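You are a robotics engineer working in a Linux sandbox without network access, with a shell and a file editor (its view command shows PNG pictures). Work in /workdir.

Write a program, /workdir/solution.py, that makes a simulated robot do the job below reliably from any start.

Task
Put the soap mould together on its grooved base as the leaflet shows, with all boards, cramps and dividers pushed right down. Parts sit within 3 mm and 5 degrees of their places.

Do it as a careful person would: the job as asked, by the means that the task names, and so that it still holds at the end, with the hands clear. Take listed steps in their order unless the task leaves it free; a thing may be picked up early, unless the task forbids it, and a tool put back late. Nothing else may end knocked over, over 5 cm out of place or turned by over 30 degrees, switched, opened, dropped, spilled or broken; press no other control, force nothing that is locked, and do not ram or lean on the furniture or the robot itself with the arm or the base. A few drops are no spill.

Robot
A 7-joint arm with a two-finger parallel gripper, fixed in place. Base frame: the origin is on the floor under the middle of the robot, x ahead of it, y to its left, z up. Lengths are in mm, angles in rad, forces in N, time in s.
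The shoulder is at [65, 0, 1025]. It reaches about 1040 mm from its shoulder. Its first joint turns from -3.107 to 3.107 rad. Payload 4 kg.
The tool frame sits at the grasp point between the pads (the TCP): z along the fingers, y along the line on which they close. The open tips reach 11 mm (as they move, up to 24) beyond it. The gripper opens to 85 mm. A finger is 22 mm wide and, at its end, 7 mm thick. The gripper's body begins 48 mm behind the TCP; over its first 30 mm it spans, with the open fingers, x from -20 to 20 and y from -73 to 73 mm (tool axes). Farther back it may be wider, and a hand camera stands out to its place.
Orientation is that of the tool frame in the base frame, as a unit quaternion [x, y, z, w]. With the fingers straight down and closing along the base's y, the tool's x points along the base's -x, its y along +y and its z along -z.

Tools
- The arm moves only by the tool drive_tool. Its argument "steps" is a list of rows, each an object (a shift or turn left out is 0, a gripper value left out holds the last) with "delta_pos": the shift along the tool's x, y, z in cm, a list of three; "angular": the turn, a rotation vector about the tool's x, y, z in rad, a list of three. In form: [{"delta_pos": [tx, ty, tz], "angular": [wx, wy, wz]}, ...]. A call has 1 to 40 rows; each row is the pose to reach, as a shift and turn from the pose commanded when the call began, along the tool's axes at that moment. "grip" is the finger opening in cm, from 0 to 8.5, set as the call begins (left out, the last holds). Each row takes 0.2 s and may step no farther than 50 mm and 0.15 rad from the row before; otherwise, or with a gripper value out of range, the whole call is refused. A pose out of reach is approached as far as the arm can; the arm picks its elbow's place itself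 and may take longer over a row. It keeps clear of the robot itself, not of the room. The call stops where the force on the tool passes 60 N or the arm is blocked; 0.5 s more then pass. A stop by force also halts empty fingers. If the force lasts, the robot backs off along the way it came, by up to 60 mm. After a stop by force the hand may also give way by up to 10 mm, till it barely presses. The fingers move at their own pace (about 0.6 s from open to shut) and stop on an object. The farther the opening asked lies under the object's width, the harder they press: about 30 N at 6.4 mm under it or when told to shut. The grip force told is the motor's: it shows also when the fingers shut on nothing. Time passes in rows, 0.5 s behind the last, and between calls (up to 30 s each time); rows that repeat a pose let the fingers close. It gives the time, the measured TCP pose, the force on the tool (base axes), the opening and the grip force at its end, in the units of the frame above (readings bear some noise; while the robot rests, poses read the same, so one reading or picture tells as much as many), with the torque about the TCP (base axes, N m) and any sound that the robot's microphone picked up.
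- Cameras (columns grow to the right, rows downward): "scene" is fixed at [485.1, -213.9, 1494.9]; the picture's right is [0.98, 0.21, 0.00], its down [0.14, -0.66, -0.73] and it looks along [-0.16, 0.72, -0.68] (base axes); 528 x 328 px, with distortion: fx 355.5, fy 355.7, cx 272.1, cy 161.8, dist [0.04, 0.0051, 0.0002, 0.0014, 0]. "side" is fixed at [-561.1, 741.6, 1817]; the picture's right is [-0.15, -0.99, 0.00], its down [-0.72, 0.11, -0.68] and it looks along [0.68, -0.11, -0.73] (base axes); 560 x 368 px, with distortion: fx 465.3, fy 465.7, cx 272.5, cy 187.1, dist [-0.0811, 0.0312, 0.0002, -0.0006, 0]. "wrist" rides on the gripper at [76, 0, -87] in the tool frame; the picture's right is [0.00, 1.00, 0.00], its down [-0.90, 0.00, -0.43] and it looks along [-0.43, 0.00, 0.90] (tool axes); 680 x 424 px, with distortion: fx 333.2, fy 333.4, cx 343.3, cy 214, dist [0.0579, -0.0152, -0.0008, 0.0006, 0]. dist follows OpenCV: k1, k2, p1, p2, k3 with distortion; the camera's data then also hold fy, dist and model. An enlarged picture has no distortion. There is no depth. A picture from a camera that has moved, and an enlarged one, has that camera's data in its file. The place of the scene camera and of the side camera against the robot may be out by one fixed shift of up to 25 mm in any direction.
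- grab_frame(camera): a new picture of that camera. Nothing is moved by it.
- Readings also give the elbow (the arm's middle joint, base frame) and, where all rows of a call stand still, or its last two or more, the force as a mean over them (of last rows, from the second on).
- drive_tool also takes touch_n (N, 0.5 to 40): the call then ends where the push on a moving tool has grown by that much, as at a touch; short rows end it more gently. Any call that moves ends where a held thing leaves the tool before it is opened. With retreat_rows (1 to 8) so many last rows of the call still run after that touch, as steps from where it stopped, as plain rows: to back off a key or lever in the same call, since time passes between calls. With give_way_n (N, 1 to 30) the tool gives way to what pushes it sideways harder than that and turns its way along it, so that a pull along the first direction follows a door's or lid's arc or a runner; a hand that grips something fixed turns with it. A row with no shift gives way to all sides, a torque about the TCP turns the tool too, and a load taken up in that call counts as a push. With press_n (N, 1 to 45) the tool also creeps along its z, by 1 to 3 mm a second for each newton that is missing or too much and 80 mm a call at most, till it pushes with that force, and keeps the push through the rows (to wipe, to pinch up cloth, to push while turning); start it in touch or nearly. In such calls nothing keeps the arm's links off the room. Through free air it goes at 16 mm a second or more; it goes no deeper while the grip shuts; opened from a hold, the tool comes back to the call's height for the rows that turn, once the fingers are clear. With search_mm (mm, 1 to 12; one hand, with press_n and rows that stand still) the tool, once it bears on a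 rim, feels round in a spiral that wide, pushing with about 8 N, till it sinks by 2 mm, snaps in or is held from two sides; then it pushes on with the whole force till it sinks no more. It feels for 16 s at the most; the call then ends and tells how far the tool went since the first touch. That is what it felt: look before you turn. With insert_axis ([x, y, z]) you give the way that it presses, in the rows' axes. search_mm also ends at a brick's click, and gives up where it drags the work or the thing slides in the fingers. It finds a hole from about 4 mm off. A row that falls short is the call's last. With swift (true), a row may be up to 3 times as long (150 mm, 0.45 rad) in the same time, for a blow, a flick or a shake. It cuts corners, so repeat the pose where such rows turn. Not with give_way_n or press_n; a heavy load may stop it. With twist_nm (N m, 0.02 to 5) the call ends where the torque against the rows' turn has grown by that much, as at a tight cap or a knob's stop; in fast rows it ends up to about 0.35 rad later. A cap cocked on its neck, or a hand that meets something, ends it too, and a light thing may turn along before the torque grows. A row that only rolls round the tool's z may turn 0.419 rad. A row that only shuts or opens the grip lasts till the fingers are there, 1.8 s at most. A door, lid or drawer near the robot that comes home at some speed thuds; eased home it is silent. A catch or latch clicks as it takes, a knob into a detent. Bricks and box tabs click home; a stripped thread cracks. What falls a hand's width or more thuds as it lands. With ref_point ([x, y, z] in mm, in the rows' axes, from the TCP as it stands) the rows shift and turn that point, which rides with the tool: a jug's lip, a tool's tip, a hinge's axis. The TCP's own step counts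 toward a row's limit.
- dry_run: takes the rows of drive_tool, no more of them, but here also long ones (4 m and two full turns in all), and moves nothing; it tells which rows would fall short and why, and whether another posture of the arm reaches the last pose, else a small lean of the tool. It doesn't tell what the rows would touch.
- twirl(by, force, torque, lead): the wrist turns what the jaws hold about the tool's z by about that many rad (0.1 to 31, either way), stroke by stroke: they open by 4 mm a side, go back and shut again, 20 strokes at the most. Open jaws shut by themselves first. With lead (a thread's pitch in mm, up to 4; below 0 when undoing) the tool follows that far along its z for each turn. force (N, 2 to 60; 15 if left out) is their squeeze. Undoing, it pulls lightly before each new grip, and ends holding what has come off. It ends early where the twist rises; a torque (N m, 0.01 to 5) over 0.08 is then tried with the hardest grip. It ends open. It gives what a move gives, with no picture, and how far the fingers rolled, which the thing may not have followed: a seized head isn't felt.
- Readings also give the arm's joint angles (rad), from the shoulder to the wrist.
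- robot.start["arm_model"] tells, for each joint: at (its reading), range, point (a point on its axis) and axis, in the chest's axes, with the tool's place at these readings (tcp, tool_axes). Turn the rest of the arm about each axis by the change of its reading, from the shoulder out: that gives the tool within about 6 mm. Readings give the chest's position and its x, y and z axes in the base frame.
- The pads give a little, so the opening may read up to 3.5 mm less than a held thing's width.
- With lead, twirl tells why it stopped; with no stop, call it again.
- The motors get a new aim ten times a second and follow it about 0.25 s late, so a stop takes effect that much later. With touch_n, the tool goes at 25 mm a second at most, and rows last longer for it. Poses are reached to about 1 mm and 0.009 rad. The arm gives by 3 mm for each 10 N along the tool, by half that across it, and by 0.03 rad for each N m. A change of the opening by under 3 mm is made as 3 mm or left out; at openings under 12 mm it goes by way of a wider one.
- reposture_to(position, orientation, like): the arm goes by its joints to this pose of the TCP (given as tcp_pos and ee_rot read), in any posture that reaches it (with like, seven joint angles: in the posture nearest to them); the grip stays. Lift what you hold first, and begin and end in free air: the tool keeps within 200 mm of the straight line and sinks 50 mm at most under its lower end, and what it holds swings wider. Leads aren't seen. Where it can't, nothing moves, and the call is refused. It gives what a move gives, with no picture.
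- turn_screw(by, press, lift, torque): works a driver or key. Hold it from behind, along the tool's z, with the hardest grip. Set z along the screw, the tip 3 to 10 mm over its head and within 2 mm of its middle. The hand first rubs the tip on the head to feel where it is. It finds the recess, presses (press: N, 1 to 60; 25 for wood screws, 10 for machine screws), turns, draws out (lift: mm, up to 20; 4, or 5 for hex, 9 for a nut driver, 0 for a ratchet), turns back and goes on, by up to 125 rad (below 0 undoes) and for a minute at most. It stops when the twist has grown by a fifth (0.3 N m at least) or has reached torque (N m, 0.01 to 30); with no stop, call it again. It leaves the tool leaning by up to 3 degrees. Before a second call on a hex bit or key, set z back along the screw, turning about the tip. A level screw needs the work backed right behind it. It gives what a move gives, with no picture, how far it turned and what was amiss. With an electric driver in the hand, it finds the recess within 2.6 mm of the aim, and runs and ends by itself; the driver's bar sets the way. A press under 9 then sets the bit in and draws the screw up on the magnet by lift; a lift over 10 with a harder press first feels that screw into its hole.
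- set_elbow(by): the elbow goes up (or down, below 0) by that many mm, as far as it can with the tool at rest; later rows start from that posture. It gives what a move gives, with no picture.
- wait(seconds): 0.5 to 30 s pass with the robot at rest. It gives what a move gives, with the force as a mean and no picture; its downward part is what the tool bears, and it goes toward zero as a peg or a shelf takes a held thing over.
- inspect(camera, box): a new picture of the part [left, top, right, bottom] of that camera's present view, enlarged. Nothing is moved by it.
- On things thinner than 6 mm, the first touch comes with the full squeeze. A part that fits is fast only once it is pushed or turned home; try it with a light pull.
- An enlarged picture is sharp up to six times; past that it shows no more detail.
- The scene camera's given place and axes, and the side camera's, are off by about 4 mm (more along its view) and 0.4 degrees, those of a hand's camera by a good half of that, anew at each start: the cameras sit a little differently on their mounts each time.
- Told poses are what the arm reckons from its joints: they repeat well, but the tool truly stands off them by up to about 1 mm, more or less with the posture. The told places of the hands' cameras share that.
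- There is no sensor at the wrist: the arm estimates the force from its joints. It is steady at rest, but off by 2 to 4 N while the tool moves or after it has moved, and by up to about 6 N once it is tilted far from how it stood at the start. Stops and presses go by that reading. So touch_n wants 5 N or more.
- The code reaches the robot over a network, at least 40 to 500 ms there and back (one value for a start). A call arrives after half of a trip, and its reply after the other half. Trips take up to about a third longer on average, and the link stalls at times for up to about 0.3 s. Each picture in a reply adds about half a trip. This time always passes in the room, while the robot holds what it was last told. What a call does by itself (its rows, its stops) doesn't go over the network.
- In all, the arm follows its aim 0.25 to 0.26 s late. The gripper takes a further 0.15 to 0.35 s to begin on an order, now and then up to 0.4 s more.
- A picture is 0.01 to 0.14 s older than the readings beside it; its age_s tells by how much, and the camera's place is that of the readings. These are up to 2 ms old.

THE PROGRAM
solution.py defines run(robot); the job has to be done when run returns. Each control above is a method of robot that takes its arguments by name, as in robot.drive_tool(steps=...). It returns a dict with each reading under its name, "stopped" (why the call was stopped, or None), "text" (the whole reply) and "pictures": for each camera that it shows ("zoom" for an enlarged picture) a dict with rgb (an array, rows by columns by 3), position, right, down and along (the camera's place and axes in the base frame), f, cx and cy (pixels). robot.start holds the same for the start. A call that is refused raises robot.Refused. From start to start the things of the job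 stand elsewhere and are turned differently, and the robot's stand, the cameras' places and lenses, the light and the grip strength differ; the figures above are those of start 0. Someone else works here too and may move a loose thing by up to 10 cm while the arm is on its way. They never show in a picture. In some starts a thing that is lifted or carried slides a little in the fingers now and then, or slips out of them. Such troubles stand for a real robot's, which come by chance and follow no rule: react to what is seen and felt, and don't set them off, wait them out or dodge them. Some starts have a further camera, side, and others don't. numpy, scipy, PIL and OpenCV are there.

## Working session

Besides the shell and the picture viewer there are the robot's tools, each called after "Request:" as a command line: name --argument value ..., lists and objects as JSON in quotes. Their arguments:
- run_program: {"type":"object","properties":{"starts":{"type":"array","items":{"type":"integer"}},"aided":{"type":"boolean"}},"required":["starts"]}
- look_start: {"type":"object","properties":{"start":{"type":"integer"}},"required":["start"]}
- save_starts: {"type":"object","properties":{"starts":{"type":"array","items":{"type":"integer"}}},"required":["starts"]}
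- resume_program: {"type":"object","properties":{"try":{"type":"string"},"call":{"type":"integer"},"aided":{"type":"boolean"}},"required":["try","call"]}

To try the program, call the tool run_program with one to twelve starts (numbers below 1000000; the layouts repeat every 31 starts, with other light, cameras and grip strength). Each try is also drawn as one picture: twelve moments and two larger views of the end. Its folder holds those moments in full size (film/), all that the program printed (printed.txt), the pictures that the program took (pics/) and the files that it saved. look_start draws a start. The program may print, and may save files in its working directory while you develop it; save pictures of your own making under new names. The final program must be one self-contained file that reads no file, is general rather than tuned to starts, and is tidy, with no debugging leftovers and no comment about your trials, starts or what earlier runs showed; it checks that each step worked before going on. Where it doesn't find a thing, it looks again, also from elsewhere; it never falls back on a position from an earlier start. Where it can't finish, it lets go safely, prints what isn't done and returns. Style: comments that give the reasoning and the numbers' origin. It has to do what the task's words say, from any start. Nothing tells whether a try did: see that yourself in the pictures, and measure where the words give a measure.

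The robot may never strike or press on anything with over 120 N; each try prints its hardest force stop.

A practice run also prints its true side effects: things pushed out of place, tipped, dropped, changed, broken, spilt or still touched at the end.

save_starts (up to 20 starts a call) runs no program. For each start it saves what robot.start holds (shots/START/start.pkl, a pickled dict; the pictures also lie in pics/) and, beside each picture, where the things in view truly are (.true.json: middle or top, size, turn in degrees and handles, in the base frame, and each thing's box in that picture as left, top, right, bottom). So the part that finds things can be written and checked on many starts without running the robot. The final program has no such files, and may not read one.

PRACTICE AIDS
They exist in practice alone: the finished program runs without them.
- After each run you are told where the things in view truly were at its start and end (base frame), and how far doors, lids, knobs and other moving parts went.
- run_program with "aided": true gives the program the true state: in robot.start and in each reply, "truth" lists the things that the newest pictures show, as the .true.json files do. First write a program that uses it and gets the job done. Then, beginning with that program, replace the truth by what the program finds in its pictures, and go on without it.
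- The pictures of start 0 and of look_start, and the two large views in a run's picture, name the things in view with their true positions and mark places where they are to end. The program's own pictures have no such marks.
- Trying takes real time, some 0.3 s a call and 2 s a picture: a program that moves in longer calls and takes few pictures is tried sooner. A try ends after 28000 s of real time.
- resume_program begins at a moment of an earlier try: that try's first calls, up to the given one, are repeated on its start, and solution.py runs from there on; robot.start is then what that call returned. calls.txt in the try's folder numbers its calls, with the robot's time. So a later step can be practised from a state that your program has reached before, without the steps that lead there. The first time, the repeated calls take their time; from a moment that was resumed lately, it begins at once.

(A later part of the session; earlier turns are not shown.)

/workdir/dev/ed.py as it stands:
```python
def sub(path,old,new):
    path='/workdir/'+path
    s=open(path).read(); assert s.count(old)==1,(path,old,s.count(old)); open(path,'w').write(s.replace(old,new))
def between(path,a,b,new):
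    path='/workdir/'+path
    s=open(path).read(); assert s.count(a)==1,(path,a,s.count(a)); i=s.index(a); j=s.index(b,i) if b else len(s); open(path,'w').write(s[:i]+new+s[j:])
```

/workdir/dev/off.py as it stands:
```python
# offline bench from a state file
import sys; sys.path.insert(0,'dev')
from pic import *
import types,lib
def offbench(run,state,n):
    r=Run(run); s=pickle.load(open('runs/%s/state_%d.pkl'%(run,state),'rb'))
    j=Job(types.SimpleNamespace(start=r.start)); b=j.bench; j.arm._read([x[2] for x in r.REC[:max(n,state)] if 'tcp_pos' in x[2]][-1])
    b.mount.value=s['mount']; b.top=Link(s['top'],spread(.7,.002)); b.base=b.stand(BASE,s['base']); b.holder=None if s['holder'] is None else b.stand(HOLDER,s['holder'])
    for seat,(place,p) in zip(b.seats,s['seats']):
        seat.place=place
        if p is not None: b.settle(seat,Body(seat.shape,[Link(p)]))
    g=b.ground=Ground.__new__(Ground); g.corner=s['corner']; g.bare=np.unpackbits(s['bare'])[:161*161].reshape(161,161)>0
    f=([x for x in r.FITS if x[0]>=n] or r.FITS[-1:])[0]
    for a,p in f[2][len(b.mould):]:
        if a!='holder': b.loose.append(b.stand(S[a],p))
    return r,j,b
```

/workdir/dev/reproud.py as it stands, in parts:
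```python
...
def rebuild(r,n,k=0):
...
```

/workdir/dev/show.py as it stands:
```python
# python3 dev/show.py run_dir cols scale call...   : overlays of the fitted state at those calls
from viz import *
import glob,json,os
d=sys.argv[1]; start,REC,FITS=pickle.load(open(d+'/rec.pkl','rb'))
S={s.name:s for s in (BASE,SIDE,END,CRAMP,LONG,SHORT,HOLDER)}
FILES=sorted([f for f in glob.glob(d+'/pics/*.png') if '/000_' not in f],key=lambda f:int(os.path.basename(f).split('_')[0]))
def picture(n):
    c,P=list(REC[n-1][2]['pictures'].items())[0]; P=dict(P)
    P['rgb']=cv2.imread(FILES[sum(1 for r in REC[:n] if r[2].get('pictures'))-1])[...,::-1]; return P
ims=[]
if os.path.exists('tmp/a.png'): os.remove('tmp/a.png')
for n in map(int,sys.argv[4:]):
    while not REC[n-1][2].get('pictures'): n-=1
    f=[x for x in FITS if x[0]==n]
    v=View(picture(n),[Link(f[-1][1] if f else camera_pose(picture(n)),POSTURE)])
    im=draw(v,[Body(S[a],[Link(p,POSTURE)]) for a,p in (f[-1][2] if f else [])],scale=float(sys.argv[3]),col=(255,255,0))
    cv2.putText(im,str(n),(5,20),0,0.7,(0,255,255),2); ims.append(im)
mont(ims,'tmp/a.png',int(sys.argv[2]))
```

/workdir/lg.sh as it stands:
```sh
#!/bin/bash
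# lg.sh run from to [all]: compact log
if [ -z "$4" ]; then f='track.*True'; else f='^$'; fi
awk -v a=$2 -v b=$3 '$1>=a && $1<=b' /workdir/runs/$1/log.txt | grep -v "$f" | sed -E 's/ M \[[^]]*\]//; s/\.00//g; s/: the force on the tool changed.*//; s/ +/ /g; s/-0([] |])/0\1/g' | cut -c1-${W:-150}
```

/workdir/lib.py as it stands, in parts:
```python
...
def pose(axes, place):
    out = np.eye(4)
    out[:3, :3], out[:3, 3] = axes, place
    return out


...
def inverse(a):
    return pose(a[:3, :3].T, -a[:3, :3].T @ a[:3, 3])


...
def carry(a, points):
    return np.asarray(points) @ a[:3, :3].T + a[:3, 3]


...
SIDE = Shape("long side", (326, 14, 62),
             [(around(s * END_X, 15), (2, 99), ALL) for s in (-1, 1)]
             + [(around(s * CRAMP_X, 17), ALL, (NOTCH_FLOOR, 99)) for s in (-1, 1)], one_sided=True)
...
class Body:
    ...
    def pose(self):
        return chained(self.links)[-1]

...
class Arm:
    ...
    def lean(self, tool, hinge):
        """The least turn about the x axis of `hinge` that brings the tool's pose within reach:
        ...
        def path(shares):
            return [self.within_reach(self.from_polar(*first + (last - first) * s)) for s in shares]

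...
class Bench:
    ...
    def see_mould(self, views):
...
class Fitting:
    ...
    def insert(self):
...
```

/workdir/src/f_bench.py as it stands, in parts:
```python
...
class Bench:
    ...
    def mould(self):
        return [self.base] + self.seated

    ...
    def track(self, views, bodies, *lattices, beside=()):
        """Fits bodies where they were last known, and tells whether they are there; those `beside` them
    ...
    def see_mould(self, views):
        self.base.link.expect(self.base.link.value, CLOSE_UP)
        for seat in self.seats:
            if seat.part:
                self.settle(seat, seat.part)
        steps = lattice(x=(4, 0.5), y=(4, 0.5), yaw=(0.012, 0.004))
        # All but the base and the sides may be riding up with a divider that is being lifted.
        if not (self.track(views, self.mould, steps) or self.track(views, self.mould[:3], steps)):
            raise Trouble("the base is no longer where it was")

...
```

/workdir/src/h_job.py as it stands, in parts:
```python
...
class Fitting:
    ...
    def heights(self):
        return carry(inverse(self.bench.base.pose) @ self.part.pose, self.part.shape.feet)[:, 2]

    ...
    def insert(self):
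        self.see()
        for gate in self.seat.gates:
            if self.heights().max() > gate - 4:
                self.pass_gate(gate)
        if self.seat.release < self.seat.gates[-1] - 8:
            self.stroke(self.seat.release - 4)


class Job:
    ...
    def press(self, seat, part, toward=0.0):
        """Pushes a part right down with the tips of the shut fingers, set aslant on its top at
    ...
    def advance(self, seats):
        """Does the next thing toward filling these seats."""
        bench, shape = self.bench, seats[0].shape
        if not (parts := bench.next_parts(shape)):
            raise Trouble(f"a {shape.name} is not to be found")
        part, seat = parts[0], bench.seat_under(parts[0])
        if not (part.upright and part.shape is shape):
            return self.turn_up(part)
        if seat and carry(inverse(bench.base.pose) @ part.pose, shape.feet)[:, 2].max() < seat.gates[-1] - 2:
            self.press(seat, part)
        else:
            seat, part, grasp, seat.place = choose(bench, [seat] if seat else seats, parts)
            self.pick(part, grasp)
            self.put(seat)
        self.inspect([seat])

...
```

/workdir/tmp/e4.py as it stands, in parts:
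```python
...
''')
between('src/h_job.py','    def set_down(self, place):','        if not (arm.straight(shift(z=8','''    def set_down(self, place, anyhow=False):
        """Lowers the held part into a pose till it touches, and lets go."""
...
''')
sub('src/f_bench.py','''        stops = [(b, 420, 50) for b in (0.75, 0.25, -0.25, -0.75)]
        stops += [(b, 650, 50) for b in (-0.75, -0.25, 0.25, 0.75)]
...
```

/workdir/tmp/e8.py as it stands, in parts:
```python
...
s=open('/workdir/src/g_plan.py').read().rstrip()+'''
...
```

Request:
run_program --starts '[178,179,180,181,182,183,184,185,188,189,190,191]'

```text
start 178: the program ran to its end; ended at 488 s after 441 calls; force stops 0; side effects: none; picture: runs/050_start178/film.png
truly, at the start (base frame, mm): grooved mould base middle [419.0, 379.0, 759.0], turned -53.0 degrees; long mould side middle [281.0, 546.0, 780.0], turned 39.0 degrees; short mould end middle [98.0, 593.0, 776.0], turned -49.0 degrees; dark wooden cramp middle [416.0, 142.0, 770.0], turned 42.0 degrees; long mould side middle [257.0, 626.0, 780.0], turned 38.0 degrees; short mould end middle [166.0, 738.0, 776.0], turned 10.0 degrees; dark wooden cramp middle [299.0, 214.0, 770.0], turned 43.0 degrees; long white divider middle [630.0, 171.0, 791.0], turned 36.0 degrees; short white divider middle [657.0, 134.0, 791.0], turned -54.0 degrees; short white divider middle [683.0, 98.0, 791.0], turned -54.0 degrees; short white divider middle [710.0, 62.0, 791.0], turned -54.0 degrees
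truly, at the end (base frame, mm): grooved mould base middle [420.0, 379.0, 759.0], turned -53.0 degrees; long mould side middle [470.0, 416.0, 794.0], turned 127.0 degrees; short mould end middle [495.0, 281.0, 798.0], turned 127.0 degrees; dark wooden cramp middle [508.0, 261.0, 815.0], turned -53.0 degrees; long mould side middle [370.0, 342.0, 794.0], turned -53.0 degrees; short mould end middle [347.0, 477.0, 798.0], turned -53.0 degrees; dark wooden cramp middle [331.0, 496.0, 815.0], turned -53.0 degrees; long white divider middle [421.0, 379.0, 805.0], turned -53.0 degrees; short white divider middle [456.0, 332.0, 806.0], turned -54.0 degrees; short white divider middle [385.0, 426.0, 805.0], turned 127.0 degrees; short white divider middle [420.0, 379.0, 806.0], turned 126.0 degrees; divider holder middle [670.0, 116.0, 763.0], turned -54.0 degrees
real 691 s

start 179: the program ran to its end; ended at 1518 s after 1088 calls; force stops 0; side effects: none; picture: runs/050_start179/film.png
truly, at the start (base frame, mm): grooved mould base middle [593.0, 86.0, 746.0], turned -88.0 degrees; long mould side middle [633.0, 298.0, 766.0], turned 0.0 degrees; short mould end middle [412.0, 515.0, 763.0], turned 58.0 degrees; dark wooden cramp middle [424.0, -58.0, 757.0], turned -33.0 degrees; long mould side middle [517.0, 358.0, 766.0], turned 4.0 degrees; short mould end middle [526.0, 503.0, 763.0], turned 44.0 degrees; dark wooden cramp middle [436.0, 224.0, 757.0], turned 6.0 degrees; long white divider middle [519.0, -186.0, 778.0], turned -11.0 degrees; short white divider middle [510.0, -230.0, 778.0], turned -101.0 degrees; short white divider middle [501.0, -274.0, 778.0], turned -101.0 degrees; short white divider middle [493.0, -318.0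, 778.0], turned -101.0 degrees
truly, at the end (base frame, mm): grooved mould base middle [593.0, 86.0, 746.0], turned -88.0 degrees; long mould side middle [531.0, 84.0, 781.0], turned -88.0 degrees; short mould end middle [599.0, -36.0, 785.0], turned 92.0 degrees; dark wooden cramp middle [599.0, -60.0, 802.0], turned 92.0 degrees; long mould side middle [655.0, 89.0, 781.0], turned 92.0 degrees; short mould end middle [588.0, 209.0, 785.0], turned -88.0 degrees; dark wooden cramp middle [588.0, 233.0, 803.0], turned 92.0 degrees; long white divider middle [594.0, 87.0, 792.0], turned 93.0 degrees; short white divider middle [591.0, 146.0, 792.0], turned -87.0 degrees; short white divider middle [596.0, 28.0, 792.0], turned -88.0 degrees; short white divider middle [593.0, 87.0, 792.0], turned -88.0 degrees; divider holder middle [506.0, -252.0, 750.0], turned -101.0 degrees; leaflet middle [846.0, 65.0, 868.0], turned -88.0 degrees
real 1691 s ['104:ort end@69', '117:ort end@69', '121:short end has shifted in fingers', '123:down2', '126:short end has shifted in fingers', '128:short end has shifted in fingers', '175:proud ng side', '183:base is no longer where it was', '228:proud ng side', '236:base is no longer where it was', '274:proud ng side', '282:base is no longer where it was', '327:proud ng side', '335:base is no longer where it was', '380:proud ng side', '388:base is no longer where it was', '427:proud ng side', '435:base is no longer where it was', '473:proud ng side', '481:base is no longer where it was', '526:proud ng side', '534:base is no longer where it was', '581:base is no longer where it was', '659:down0', '675:short end is no longer where it was', '705:row 6: held thing left tool; commanded p']

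start 180: the program ran to its end; ended at 584 s after 499 calls; force stops 0; side effects: none; picture: runs/050_start180/film.png
truly, at the start (base frame, mm): grooved mould base middle [416.0, 463.0, 747.0], turned -39.0 degrees; long mould side middle [258.0, 603.0, 767.0], turned 48.0 degrees; short mould end middle [90.0, 681.0, 763.0], turned 56.0 degrees; dark wooden cramp middle [410.0, 276.0, 758.0], turned 52.0 degrees; long mould side middle [199.0, 601.0, 767.0], turned 51.0 degrees; short mould end middle [204.0, 759.0, 763.0], turned -37.0 degrees; dark wooden cramp middle [217.0, 376.0, 758.0], turned 58.0 degrees; long white divider middle [569.0, 246.0, 779.0], turned 64.0 degrees; short white divider middle [610.0, 226.0, 779.0], turned -26.0 degrees; short white divider middle [650.0, 206.0, 779.0], turned -26.0 degrees; short white divider middle [690.0, 186.0, 779.0], turned -26.0 degrees
truly, at the end (base frame, mm): grooved mould base middle [416.0, 463.0, 747.0], turned -39.0 degrees; long mould side middle [455.0, 511.0, 782.0], turned 141.0 degrees; short mould end middle [321.0, 540.0, 785.0], turned -39.0 degrees; dark wooden cramp middle [302.0, 555.0, 803.0], turned 141.0 degrees; long mould side middle [377.0, 415.0, 782.0], turned -39.0 degrees; short mould end middle [512.0, 386.0, 785.0], turned 141.0 degrees; dark wooden cramp middle [531.0, 371.0, 803.0], turned -39.0 degrees; long white divider middle [417.0, 463.0, 793.0], turned -39.0 degrees; short white divider middle [417.0, 463.0, 793.0], turned -39.0 degrees; short white divider middle [371.0, 500.0, 793.0], turned -39.0 degrees; short white divider middle [463.0, 426.0, 793.0], turned -39.0 degrees; divider holder middle [630.0, 216.0, 751.0], turned -26.0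 degrees
real 760 s ['207:cramp@69', '382:row 7: held thing left tool; commanded p', '412:row 9: held thing left tool; commanded p', '480:square 7.0']

start 181: the program ran to its end; ended at 730 s after 586 calls; force stops 0; side effects: none; picture: runs/050_start181/film.png
truly, at the start (base frame, mm): grooved mould base middle [556.0, 137.0, 742.0], turned -82.0 degrees; long mould side middle [544.0, 360.0, 762.0], turned 5.0 degrees; short mould end middle [392.0, 430.0, 758.0], turned -86.0 degrees; dark wooden cramp middle [404.0, -5.0, 753.0], turned 16.0 degrees; long mould side middle [525.0, 411.0, 762.0], turned 6.0 degrees; short mould end middle [415.0, 525.0, 758.0], turned 160.0 degrees; dark wooden cramp middle [380.0, 185.0, 753.0], turned 5.0 degrees; long white divider middle [527.0, -161.0, 774.0], turned -16.0 degrees; short white divider middle [515.0, -205.0, 774.0], turned -106.0 degrees; short white divider middle [503.0, -248.0, 774.0], turned -106.0 degrees; short white divider middle [491.0, -291.0, 774.0], turned -106.0 degrees; divider holder middle [509.0, -226.0, 746.0], turned -106.0 degrees
truly, at the end (base frame, mm): grooved mould base middle [556.0, 137.0, 742.0], turned -82.0 degrees; long mould side middle [494.0, 128.0, 777.0], turned -82.0 degrees; short mould end middle [538.0, 258.0, 781.0], turned -82.0 degrees; dark wooden cramp middle [535.0, 282.0, 798.0], turned 98.0 degrees; long mould side middle [617.0, 146.0, 777.0], turned 98.0 degrees; short mould end middle [574.0, 15.0, 781.0], turned 98.0 degrees; dark wooden cramp middle [577.0, -8.0, 798.0], turned 98.0 degrees; long white divider middle [556.0, 137.0, 788.0], turned 98.0 degrees; short white divider middle [547.0, 195.0, 788.0],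 turned -81.0 degrees; short white divider middle [556.0, 137.0, 788.0], turned -82.0 degrees; short white divider middle [565.0, 79.0, 788.0], turned -82.0 degrees; divider holder middle [509.0, -226.0, 746.0], turned -106.0 degrees
real 928 s ['173:row 5: held thing left tool; commanded p', '270:row 5: held thing left tool; commanded p', '506:row 9: held thing left tool; commanded p']

start 182: the program ran to its end; ended at 590 s after 468 calls; force stops 0; side effects: none; picture: runs/050_start182/film.png
truly, at the start (base frame, mm): grooved mould base middle [472.0, 495.0, 761.0], turned -41.0 degrees; long mould side middle [260.0, 623.0, 781.0], turned 47.0 degrees; short mould end middle [46.0, 598.0, 777.0], turned 55.0 degrees; dark wooden cramp middle [466.0, 262.0, 772.0], turned -139.0 degrees; long mould side middle [208.0, 630.0, 781.0], turned 45.0 degrees; short mould end middle [144.0, 718.0, 777.0], turned -57.0 degrees; dark wooden cramp middle [288.0, 438.0, 772.0], turned 12.0 degrees; long white divider middle [647.0, 302.0, 793.0], turned 69.0 degrees; short white divider middle [689.0, 286.0, 793.0], turned -21.0 degrees; short white divider middle [731.0, 270.0, 793.0], turned -21.0 degrees; short white divider middle [773.0, 254.0, 793.0], turned -21.0 degrees
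truly, at the end (base frame, mm): grooved mould base middle [472.0, 496.0, 761.0], turned -41.0 degrees; long mould side middle [431.0, 449.0, 796.0], turned -41.0 degrees; short mould end middle [565.0, 416.0, 799.0], turned 139.0 degrees; dark wooden cramp middle [362.0, 593.0, 817.0], turned -41.0 degrees; long mould side middle [513.0, 543.0, 796.0], turned 139.0 degrees; short mould end middle [380.0, 578.0, 799.0], turned -41.0 degrees; dark wooden cramp middle [583.0, 399.0, 817.0], turned -41.0 degrees; long white divider middle [473.0, 497.0, 807.0], turned 139.0 degrees; short white divider middle [473.0, 497.0, 807.0], turned -41.0 degrees; short white divider middle [428.0, 535.0, 807.0], turned -41.0 degrees; short white divider middle [517.0, 458.0, 807.0], turned -41.0 degrees; divider holder middle [709.0, 279.0, 765.0], turned -21.0 degrees; leaflet middle [654.0, 676.0, 882.0], turned -48.0 degrees
real 835 s ['115:ort end@69', '128:ort end@69']

start 183: the program ran to its end; ended at 689 s after 512 calls; force stops 0; side effects: none; picture: runs/050_start183/film.png
truly, at the start (base frame, mm): grooved mould base middle [430.0, 532.0, 744.0], turned -51.0 degrees; long mould side middle [240.0, 657.0, 765.0], turned 42.0 degrees; short mould end middle [139.0, 689.0, 761.0], turned -46.0 degrees; dark wooden cramp middle [319.0, 383.0, 755.0], turned 7.0 degrees; long mould side middle [157.0, 656.0, 765.0], turned 42.0 degrees; short mould end middle [116.0, 794.0, 761.0], turned -8.0 degrees; dark wooden cramp middle [190.0, 497.0, 755.0], turned 159.0 degrees; long white divider middle [565.0, 309.0, 776.0], turned 63.0 degrees; short white divider middle [605.0, 289.0, 776.0], turned -27.0 degrees; short white divider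 middle [645.0, 269.0, 776.0], turned -27.0 degrees; short white divider middle [685.0, 248.0, 776.0], turned -27.0 degrees; divider holder middle [625.0, 279.0, 748.0], turned -27.0 degrees
truly, at the end (base frame, mm): grooved mould base middle [430.0, 533.0, 744.0], turned -51.0 degrees; long mould side middle [478.0, 572.0, 779.0], turned 129.0 degrees; short mould end middle [508.0, 438.0, 783.0], turned 129.0 degrees; dark wooden cramp middle [337.0, 647.0, 801.0], turned 129.0 degrees; long mould side middle [382.0, 494.0, 780.0], turned -51.0 degrees; short mould end middle [353.0, 629.0, 783.0], turned -51.0 degrees; dark wooden cramp middle [523.0, 419.0, 800.0], turned 129.0 degrees; long white divider middle [429.0, 535.0, 790.0], turned -51.0 degrees; short white divider middle [467.0, 489.0, 791.0], turned 129.0 degrees; short white divider middle [429.0, 535.0, 791.0], turned 130.0 degrees; short white divider middle [392.0, 581.0, 791.0], turned 129.0 degrees; divider holder middle [625.0, 279.0, 748.0], turned -27.0 degrees; leaflet middle [624.0, 688.0, 866.0], turned -43.0 degrees
real 894 s ['111:ort end@69', '122:ort end@69', '215:proud cramp', '275:row 6: held thing left tool; commanded p']

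start 184: the program ran to its end; ended at 593 s after 530 calls; force stops 0; side effects: none; picture: runs/050_start184/film.png
truly, at the start (base frame, mm): grooved mould base middle [434.0, 493.0, 747.0], turned -37.0 degrees; long mould side middle [223.0, 616.0, 767.0], turned 46.0 degrees; short mould end middle [60.0, 652.0, 764.0], turned -163.0 degrees; dark wooden cramp middle [358.0, 265.0, 758.0], turned 49.0 degrees; long mould side middle [216.0, 665.0, 767.0], turned 47.0 degrees; short mould end middle [118.0, 705.0, 764.0], turned 67.0 degrees; dark wooden cramp middle [249.0, 462.0, 758.0], turned 46.0 degrees; long white divider middle [571.0, 286.0, 779.0], turned 41.0 degrees; short white divider middle [600.0, 252.0, 779.0], turned -49.0 degrees; short white divider middle [630.0, 218.0, 779.0], turned -49.0 degrees; short white divider middle [660.0, 184.0, 779.0], turned -49.0 degrees; divider holder middle [615.0, 235.0, 751.0], turned -49.0 degrees
truly, at the end (base frame, mm): grooved mould base middle [435.0, 494.0, 747.0], turned -37.0 degrees; long mould side middle [397.0, 445.0, 782.0], turned -37.0 degrees; short mould end middle [533.0, 421.0, 786.0], turned 143.0 degrees; dark wooden cramp middle [316.0, 582.0, 803.0], turned -37.0 degrees; long mould side middle [471.0, 544.0, 782.0], turned 143.0 degrees; short mould end middle [336.0, 568.0, 786.0], turned -37.0 degrees; dark wooden cramp middle [552.0, 406.0, 803.0], turned 143.0 degrees; long white divider middle [434.0, 495.0, 793.0], turned 143.0 degrees; short white divider middle [387.0, 530.0, 793.0], turned -37.0 degrees; short white divider middle [434.0, 495.0, 793.0], turned -37.0 degrees; short white divider middle [482.0, 460.0, 793.0], turned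 -37.0 degrees; divider holder middle [616.0, 235.0, 751.0], turned -49.0 degrees
real 841 s ['256:row 7: held thing left tool; commanded p']

start 185: the program ran to its end; ended at 528 s after 458 calls; force stops 0; side effects: none; picture: runs/050_start185/film.png
truly, at the start (base frame, mm): grooved mould base middle [559.0, 205.0, 749.0], turned -77.0 degrees; long mould side middle [544.0, 432.0, 769.0], turned 4.0 degrees; short mould end middle [367.0, 264.0, 766.0], turned -180.0 degrees; dark wooden cramp middle [418.0, 87.0, 760.0], turned -168.0 degrees; long mould side middle [514.0, 483.0, 769.0], turned 7.0 degrees; short mould end middle [607.0, 580.0, 766.0], turned -55.0 degrees; dark wooden cramp middle [408.0, 296.0, 760.0], turned 6.0 degrees; long white divider middle [642.0, -59.0, 781.0], turned 15.0 degrees; short white divider middle [653.0, -102.0, 781.0], turned -75.0 degrees; short white divider middle [664.0, -146.0, 781.0], turned -75.0 degrees; short white divider middle [676.0, -189.0, 781.0], turned -75.0 degrees; divider holder middle [659.0, -124.0, 753.0], turned -75.0 degrees
truly, at the end (base frame, mm): grooved mould base middle [559.0, 205.0, 749.0], turned -77.0 degrees; long mould side middle [620.0, 218.0, 784.0], turned 103.0 degrees; short mould end middle [588.0, 85.0, 788.0], turned 103.0 degrees; dark wooden cramp middle [593.0, 61.0, 805.0], turned 103.0 degrees; long mould side middle [499.0, 190.0, 784.0], turned -77.0 degrees; short mould end middle [531.0, 324.0, 788.0], turned -77.0 degrees; dark wooden cramp middle [526.0, 348.0, 805.0], turned 103.0 degrees; long white divider middle [560.0, 204.0, 795.0], turned -77.0 degrees; short white divider middle [573.0, 146.0, 795.0], turned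 -76.0 degrees; short white divider middle [546.0, 261.0, 795.0], turned 103.0 degrees; short white divider middle [559.0, 204.0, 795.0], turned -77.0 degrees; divider holder middle [659.0, -124.0, 753.0], turned -75.0 degrees
real 764 s ['312:divider@49']

start 188: the program ran to its end; ended at 574 s after 462 calls; force stops 0; side effects: none; picture: runs/050_start188/film.png
truly, at the start (base frame, mm): grooved mould base middle [473.0, 441.0, 747.0], turned -39.0 degrees; long mould side middle [291.0, 584.0, 767.0], turned 50.0 degrees; short mould end middle [210.0, 741.0, 764.0], turned 40.0 degrees; dark wooden cramp middle [471.0, 235.0, 758.0], turned 64.0 degrees; long mould side middle [283.0, 661.0, 767.0], turned 49.0 degrees; short mould end middle [132.0, 637.0, 764.0], turned 121.0 degrees; dark wooden cramp middle [280.0, 387.0, 758.0], turned 15.0 degrees; long white divider middle [639.0, 201.0, 779.0], turned 53.0 degrees; short white divider middle [675.0, 174.0, 779.0], turned -37.0 degrees; short white divider middle [711.0, 147.0, 779.0], turned -37.0 degrees; short white divider middle [747.0, 120.0, 779.0], turned -37.0 degrees
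truly, at the end (base frame, mm): grooved mould base middle [473.0, 441.0, 747.0], turned -39.0 degrees; long mould side middle [434.0, 393.0, 782.0], turned -39.0 degrees; short mould end middle [378.0, 519.0, 786.0], turned -39.0 degrees; dark wooden cramp middle [588.0, 349.0, 804.0], turned 141.0 degrees; long mould side middle [512.0, 490.0, 782.0], turned 141.0 degrees; short mould end middle [569.0, 364.0, 786.0], turned 141.0 degrees; dark wooden cramp middle [359.0, 534.0, 803.0], turned 141.0 degrees; long white divider middle [475.0, 441.0, 793.0], turned -39.0 degrees; short white divider middle [429.0, 478.0, 794.0], turned 141.0 degrees; short white divider middle [474.0, 441.0, 793.0], turned 141.0 degrees; short white divider middle [521.0, 404.0, 793.0], turned 141.0 degrees; divider holder middle [693.0, 161.0, 751.0], turned -37.0 degrees; leaflet middle [650.0, 589.0, 869.0], turned -46.0 degrees
real 815 s

start 189: the program ran to its end; ended at 616 s after 481 calls; force stops 0; side effects: none; picture: runs/050_start189/film.png
truly, at the start (base frame, mm): grooved mould base middle [510.0, 441.0, 742.0], turned -48.0 degrees; long mould side middle [360.0, 598.0, 762.0], turned 38.0 degrees; short mould end middle [248.0, 768.0, 758.0], turned 162.0 degrees; dark wooden cramp middle [428.0, 260.0, 753.0], turned 38.0 degrees; long mould side middle [327.0, 617.0, 762.0], turned 40.0 degrees; short mould end middle [256.0, 625.0, 758.0], turned 143.0 degrees; dark wooden cramp middle [312.0, 410.0, 753.0], turned 41.0 degrees; long white divider middle [642.0, 189.0, 774.0], turned 51.0 degrees; short white divider middle [676.0, 160.0, 774.0], turned -39.0 degrees; short white divider middle [711.0, 132.0, 774.0], turned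 -39.0 degrees; short white divider middle [746.0, 103.0, 774.0], turned -39.0 degrees; divider holder middle [694.0, 146.0, 746.0], turned -39.0 degrees
truly, at the end (base frame, mm): grooved mould base middle [511.0, 441.0, 742.0], turned -48.0 degrees; long mould side middle [465.0, 399.0, 777.0], turned -48.0 degrees; short mould end middle [594.0, 350.0, 780.0], turned 132.0 degrees; dark wooden cramp middle [610.0, 332.0, 798.0], turned 132.0 degrees; long mould side middle [557.0, 483.0, 777.0], turned 132.0 degrees; short mould end middle [429.0, 532.0, 780.0], turned -48.0 degrees; dark wooden cramp middle [412.0, 550.0, 798.0], turned 132.0 degrees; long white divider middle [512.0, 440.0, 788.0], turned 132.0 degrees; short white divider middle [473.0, 484.0, 788.0], turned -47.0 degrees; short white divider middle [512.0, 440.0, 788.0], turned -48.0 degrees; short white divider middle [552.0, 397.0, 788.0], turned -47.0 degrees; divider holder middle [698.0, 143.0, 746.0], turned -40.0 degrees; leaflet middle [775.0, 553.0, 863.0], turned -29.0 degrees
real 825 s ['345:row 7: held thing left tool; commanded p']

start 190: the program ran to its end; ended at 471 s after 420 calls; force stops 0; side effects: none; picture: runs/050_start190/film.png
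truly, at the start (base frame, mm): grooved mould base middle [344.0, 476.0, 761.0], turned -40.0 degrees; long mould side middle [188.0, 625.0, 781.0], turned 47.0 degrees; short mould end middle [52.0, 607.0, 777.0], turned -30.0 degrees; dark wooden cramp middle [269.0, 316.0, 772.0], turned 45.0 degrees; long mould side middle [143.0, 629.0, 781.0], turned 49.0 degrees; short mould end middle [19.0, 743.0, 777.0], turned -80.0 degrees; dark wooden cramp middle [195.0, 441.0, 772.0], turned 48.0 degrees; long white divider middle [564.0, 306.0, 793.0], turned 49.0 degrees; short white divider middle [598.0, 276.0, 793.0], turned -41.0 degrees; short white divider middle [632.0, 247.0, 793.0], turned -41.0 degrees; short white divider middle [666.0, 218.0, 793.0], turned -41.0 degrees
truly, at the end (base frame, mm): grooved mould base middle [344.0, 476.0, 761.0], turned -40.0 degrees; long mould side middle [384.0, 524.0, 796.0], turned 140.0 degrees; short mould end middle [250.0, 555.0, 799.0], turned -40.0 degrees; dark wooden cramp middle [231.0, 570.0, 817.0], turned -40.0 degrees; long mould side middle [304.0, 428.0, 796.0], turned -40.0 degrees; short mould end middle [439.0, 398.0, 799.0], turned 140.0 degrees; dark wooden cramp middle [457.0, 382.0, 817.0], turned 140.0 degrees; long white divider middle [344.0, 477.0, 807.0], turned -40.0 degrees; short white divider middle [344.0, 477.0, 807.0], turned -39.0 degrees; short white divider middle [389.0, 439.0, 807.0], turned -40.0 degrees; short white divider middle [298.0, 515.0, 807.0], turned -40.0 degrees; divider holder middle [615.0, 262.0, 765.0], turned -41.0 degrees
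real 683 s

start 191: the program ran to its end; ended at 648 s after 427 calls; force stops 0; side effects: none; picture: runs/050_start191/film.png
truly, at the start (base frame, mm): grooved mould base middle [531.0, 377.0, 748.0], turned -52.0 degrees; long mould side middle [395.0, 570.0, 768.0], turned 45.0 degrees; short mould end middle [105.0, 598.0, 764.0], turned -151.0 degrees; dark wooden cramp middle [450.0, 179.0, 759.0], turned 32.0 degrees; long mould side middle [360.0, 639.0, 768.0], turned 43.0 degrees; short mould end middle [202.0, 709.0, 764.0], turned -1.0 degrees; dark wooden cramp middle [322.0, 339.0, 759.0], turned 53.0 degrees; long white divider middle [696.0, 173.0, 780.0], turned 33.0 degrees; short white divider middle [720.0, 135.0, 780.0], turned -57.0 degrees; short white divider middle [745.0, 97.0, 780.0], turned -57.0 degrees; short white divider middle [770.0, 60.0, 780.0], turned -57.0 degrees
truly, at the end (base frame, mm): grooved mould base middle [531.0, 377.0, 748.0], turned -52.0 degrees; long mould side middle [580.0, 416.0, 783.0], turned 128.0 degrees; short mould end middle [607.0, 280.0, 786.0], turned 128.0 degrees; dark wooden cramp middle [623.0, 262.0, 804.0], turned 128.0 degrees; long mould side middle [483.0, 338.0, 783.0], turned -52.0 degrees; short mould end middle [455.0, 474.0, 787.0], turned -51.0 degrees; dark wooden cramp middle [440.0, 492.0, 804.0], turned 128.0 degrees; long white divider middle [531.0, 377.0, 794.0], turned 128.0 degrees; short white divider middle [531.0, 377.0, 794.0], turned -52.0 degrees; short white divider middle [568.0, 331.0, 794.0], turned -52.0 degrees; short white divider middle [495.0, 423.0, 794.0], turned 129.0 degrees; divider holder middle [732.0, 116.0, 752.0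], turned -57.0 degrees
real 840 s ['335:divider@69']
```

```bash
cd /workdir && W=140 ./lg.sh 050_start179 100 184 all | grep -v "SURVEY\|drive\|track base True" | head -40;  W=140 ./lg.sh 050_start179 176 183 all | grep drive; python3 dev/show.py runs/050_start179 3 0.9 117 121 126 175 180 183
```

```text
 101 153.2 lined 80 x -0.3 y -0.4 0.4 z 0.4 0.3
 104 154.7 track short end held True 0.51/24 0.68/27 [0.54 0.11 1.29|0 -83 4] 
 104 154.7 sunk 69 x 4.3 y -0.5 -0.4 z 10.4 -1.0 lag 3.3 MISS
 108 157.5 track short end held True 0.62/24 0.70/28 [-0.90 -0.27 -0.57|0 5 -1] 
 114 161.3 lined 80 x 0.4 y -0.1 -0.0 z 0.5 0.3
 117 162.8 track short end held True 0.67/21 0.72/29 [0.71 0.15 -0.33|0 103 -3] 
 117 162.8 sunk 69 x -3.8 y -0.2 0.2 z -4.7 8.1 lag 2.8 MISS
 121 165.6 track short end held False 0.07/21 0.03/30 [0 0 0|0 0 0] 
 121 165.6 TROUBLE the short end has shifted in the fingers
 121 165.6 CAUGHT Trouble the short end has shifted in the fingers
 123 171.2 SETDOWN [581.1 371.7 736.1] up [0.0 0.0 1.0] polar [0.6 639.8 786.7 -0.6 -0.0 0.0 0.0]
 126 177.2 track short end held False 0.14/21 0.08/30 [0 0 0|0 0 0] 
 126 177.2 TROUBLE the short end has shifted in the fingers
 128 177.2 track short end held False 0.14/21 0.08/30 [0 0 0|0 0 0] 
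 128 177.2 TROUBLE the short end has shifted in the fingers
 131 191.4 let go, up [ 02 -06 1. ] low 71.2
 156 244.1 EXAMINE short end True [547.8 419.8 743.1] up [ 0. -1. 0.] miss None
 163 252.3 EXAMINE cramp True [436.4 223.5 758.2] up [0. 0.01 1. ] miss None
 170 260.3 EXAMINE long side True [659.8 89.0 782.5] up [0. 0.16 0.99] miss None
 175 269.4 track long side False 0.07/16 0.15/61 [0 0 0|0 0 0] top[0.16 0.35 0.08|1 -1 0]
 175 269.4 proud long side [inf inf] 0.14 
 183 277.8 track base False 0.45/99 0.37/90 0.50/137 [0 0 0|0 0 0] top[0.16 0.35 0.08|1 -1 0]
 183 277.8 track base False 0.45/99 0.37/90 0.50/137 [0 0 0|0 0 0] top[0.16 0.35 0.08|1 -1 0]
 183 277.8 TROUBLE the base is no longer where it was
 183 277.8 CAUGHT Trouble the base is no longer where it was
 176 271.7 drive [0.22 0.43 -65.71|0 3 -3]x5 F [0.6 0.0 0.6] w 0.0 
 177 274.8 drive [-141.68 14.04 -30.99|207 410 -908]x12 F [0.8 -1.7 0.7] w 0.0 
 180 277.8 drive [-42.48 214.35 -20.26|-186 0 390]x9 F [0.5 -0.8 -0.2] w 0.0 
```

View /workdir/tmp/a.png

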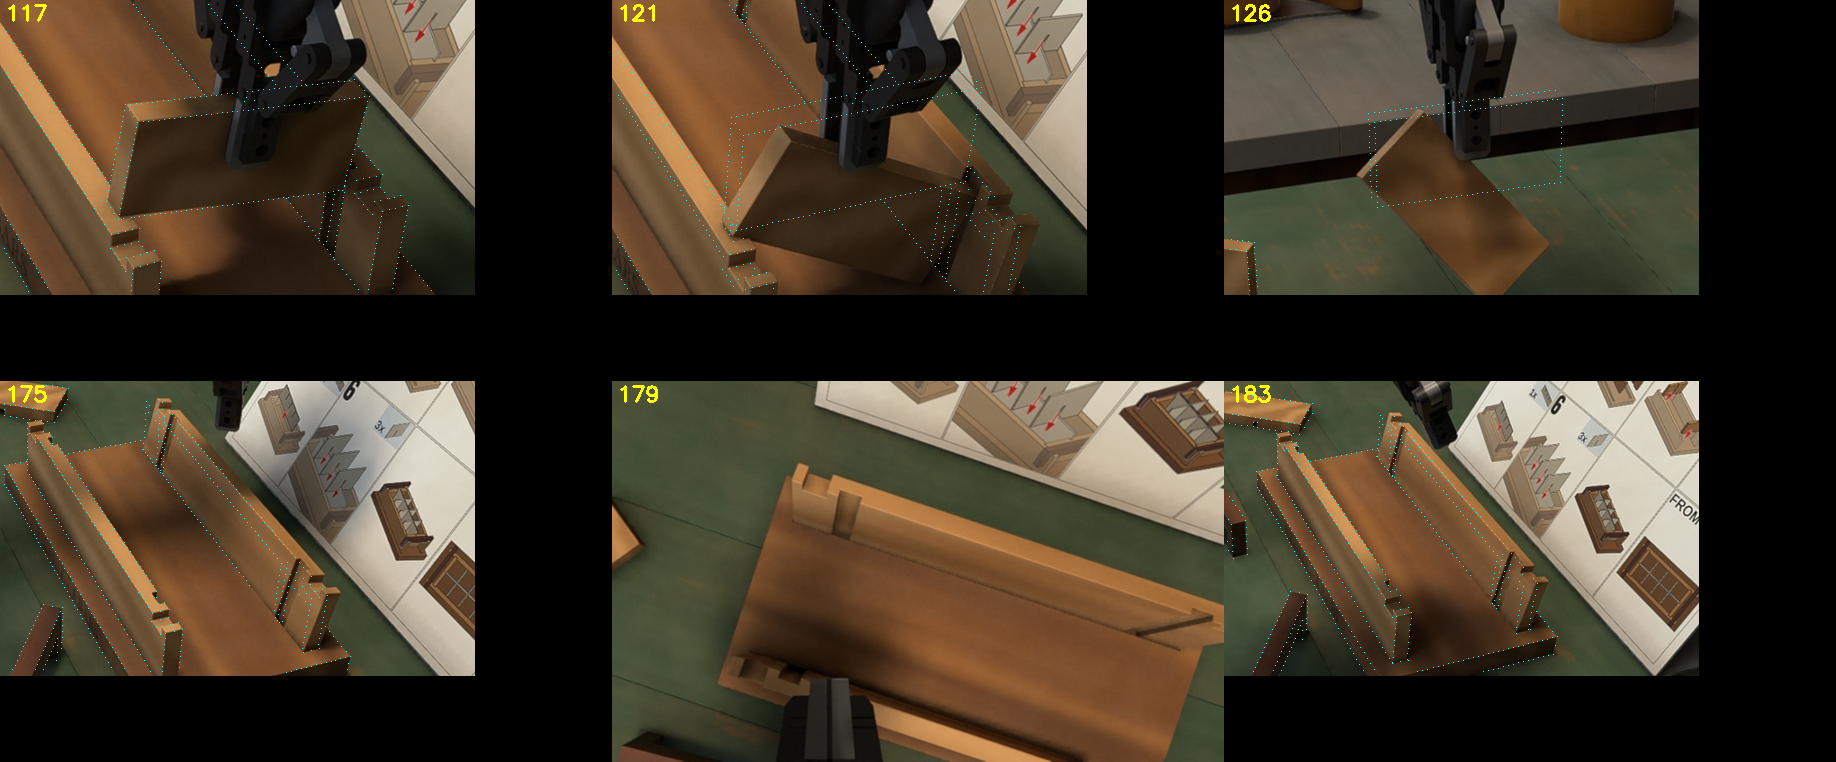

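```bash
cd /workdir && cat > dev/final.py <<'E'
# horizontal offsets of the finished parts, as fitted in the last three enlarged views
import sys; sys.path.insert(0,'dev')
from reproud import *
for d in sorted(sum((glob.glob('runs/'+p) for p in sys.argv[1:]),[])):
    r=Run(d[5:]); b,views=rebuild(r,r.FITS[-1][0],-1)
    if len(b.seated)<10: continue
    for _ in range(2): b.see_mould(views)
    o=np.array([(carry(inverse(b.base.pose)@s.part.pose,s.shape.middle)-carry(s.place,s.shape.middle))[:2] for s in b.seats])
    i=np.linalg.norm(o,axis=1).argmax()
    print(d[-3:],'%.1f'%np.linalg.norm(o[i]),'#%d'%i,o[i].round(1).tolist(),end=' | ',flush=True)
E
python3 dev/final.py '048_*' '050_*' '045_*'
```

```text
154 1.5 #3 [-1.0, -1.1] | 155 1.8 #9 [1.8, -0.2] | 156 2.0 #6 [2.0, -0.2] | 157 1.5 #6 [0.9, 1.3] | 158 1.7 #7 [-1.7, 0.2] | 159 1.7 #2 [1.6, 0.6] | 160 1.0 #3 [-0.8, 0.6] | 161 1.8 #6 [1.7, -0.6] | 162 1.1 #7 [-0.6, -0.8] | 163 1.0 #2 [1.0, 0.3] | 164 1.3 #3 [0.2, 1.3] | 165 1.6 #2 [1.2, -1.0] | 166 0.8 #5 [-0.5, -0.7] | 167 1.7 #2 [1.5, -0.9] | 168 2.3 #6 [-2.2, 0.4] | 169 1.3 #3 [-0.2, 1.3] | 170 1.7 #3 [-1.3, -1.0] | 171 1.1 #7 [-0.9, -0.7] | 172 3.2 #6 [3.2, 0.3] | 173 1.4 #4 [0.6, -1.2] | 174 1.8 #6 [-1.7, 0.6] | 175 1.0 #6 [1.0, -0.3] | 176 1.0 #3 [-1.0, 0.3] | 177 1.1 #2 [1.0, 0.4] | 178 1.7 #3 [-1.4, -1.1] | 179 1.2 #5 [-1.2, 0.4] | 180 1.7 #6 [-1.3, -1.1] | 181 0.9 #2 [0.9, -0.0] | 182 1.4 #3 [-1.0, 1.0] | 183 3.0 #6 [2.9, -0.9] | 184 1.6 #3 [-1.6, -0.2] | 185 1.2 #7 [-1.0, 0.6] | 188 1.5 #6 [1.1, 1.0] | 189 2.1 #6 [1.6, 1.2] | 190 2.0 #6 [1.8, -1.0] | 191 1.5 #2 [0.9, -1.2] | 
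```

```bash
cd /workdir && cat > tmp/e.py <<'E'
import sys; sys.path.insert(0,'dev')
from ed import *
sub('src/f_bench.py','''        # All but the base and the sides may be riding up with a divider that is being lifted.
        if not (self.track(views, self.mould, steps) or self.track(views, self.mould[:3], steps)):
''','''        # All but the base and the sides may ride up with a divider that is lifted, and the sides may lean.
        if not any(self.track(views, bodies, steps) for bodies in (self.mould, self.mould[:3], [self.base])):
''')
sub('src/h_job.py','''        if seat and carry(inverse(bench.base.pose) @ part.pose, shape.feet)[:, 2].max() < seat.gates[-1] - 2:
            self.press(seat, part)
''','''        foot = carry(inverse(bench.base.pose) @ part.pose, shape.feet)[:, 2].max()
        # With 1 mm of play in a groove 7 mm deep, a side wedges at a lean of 0.14 rad. No push from above rights it.
        wedged = shape is SIDE and abs(part.pose[2, 1]) > 0.07
        if seat and foot < seat.gates[-1] - 2 and not wedged:
            self.press(seat, part)
''')
sub('src/h_job.py','''            if self.heights().max() > gate - 4:
''','''            if self.heights().max() > gate - 4 or self.part.shape is SIDE:
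''')
E
python3 tmp/e.py; awk 'length>120{print FILENAME":"FNR}' src/*.py; grep -n "wedged\|self.mould\[:3\]" src/*.py | cut -c1-80; ls runs/050_start179/state_*.pkl | sort -t_ -k3 -n | head -2
```

```text
src/f_bench.py:436:        if not any(self.track(views, bodies, steps) for bodie
src/h_job.py:313:        wedged = shape is SIDE and abs(part.pose[2, 1]) > 0.07
src/h_job.py:314:        if seat and foot < seat.gates[-1] - 2 and not wedged:
runs/050_start179/state_132.pkl
runs/050_start179/state_185.pkl
```

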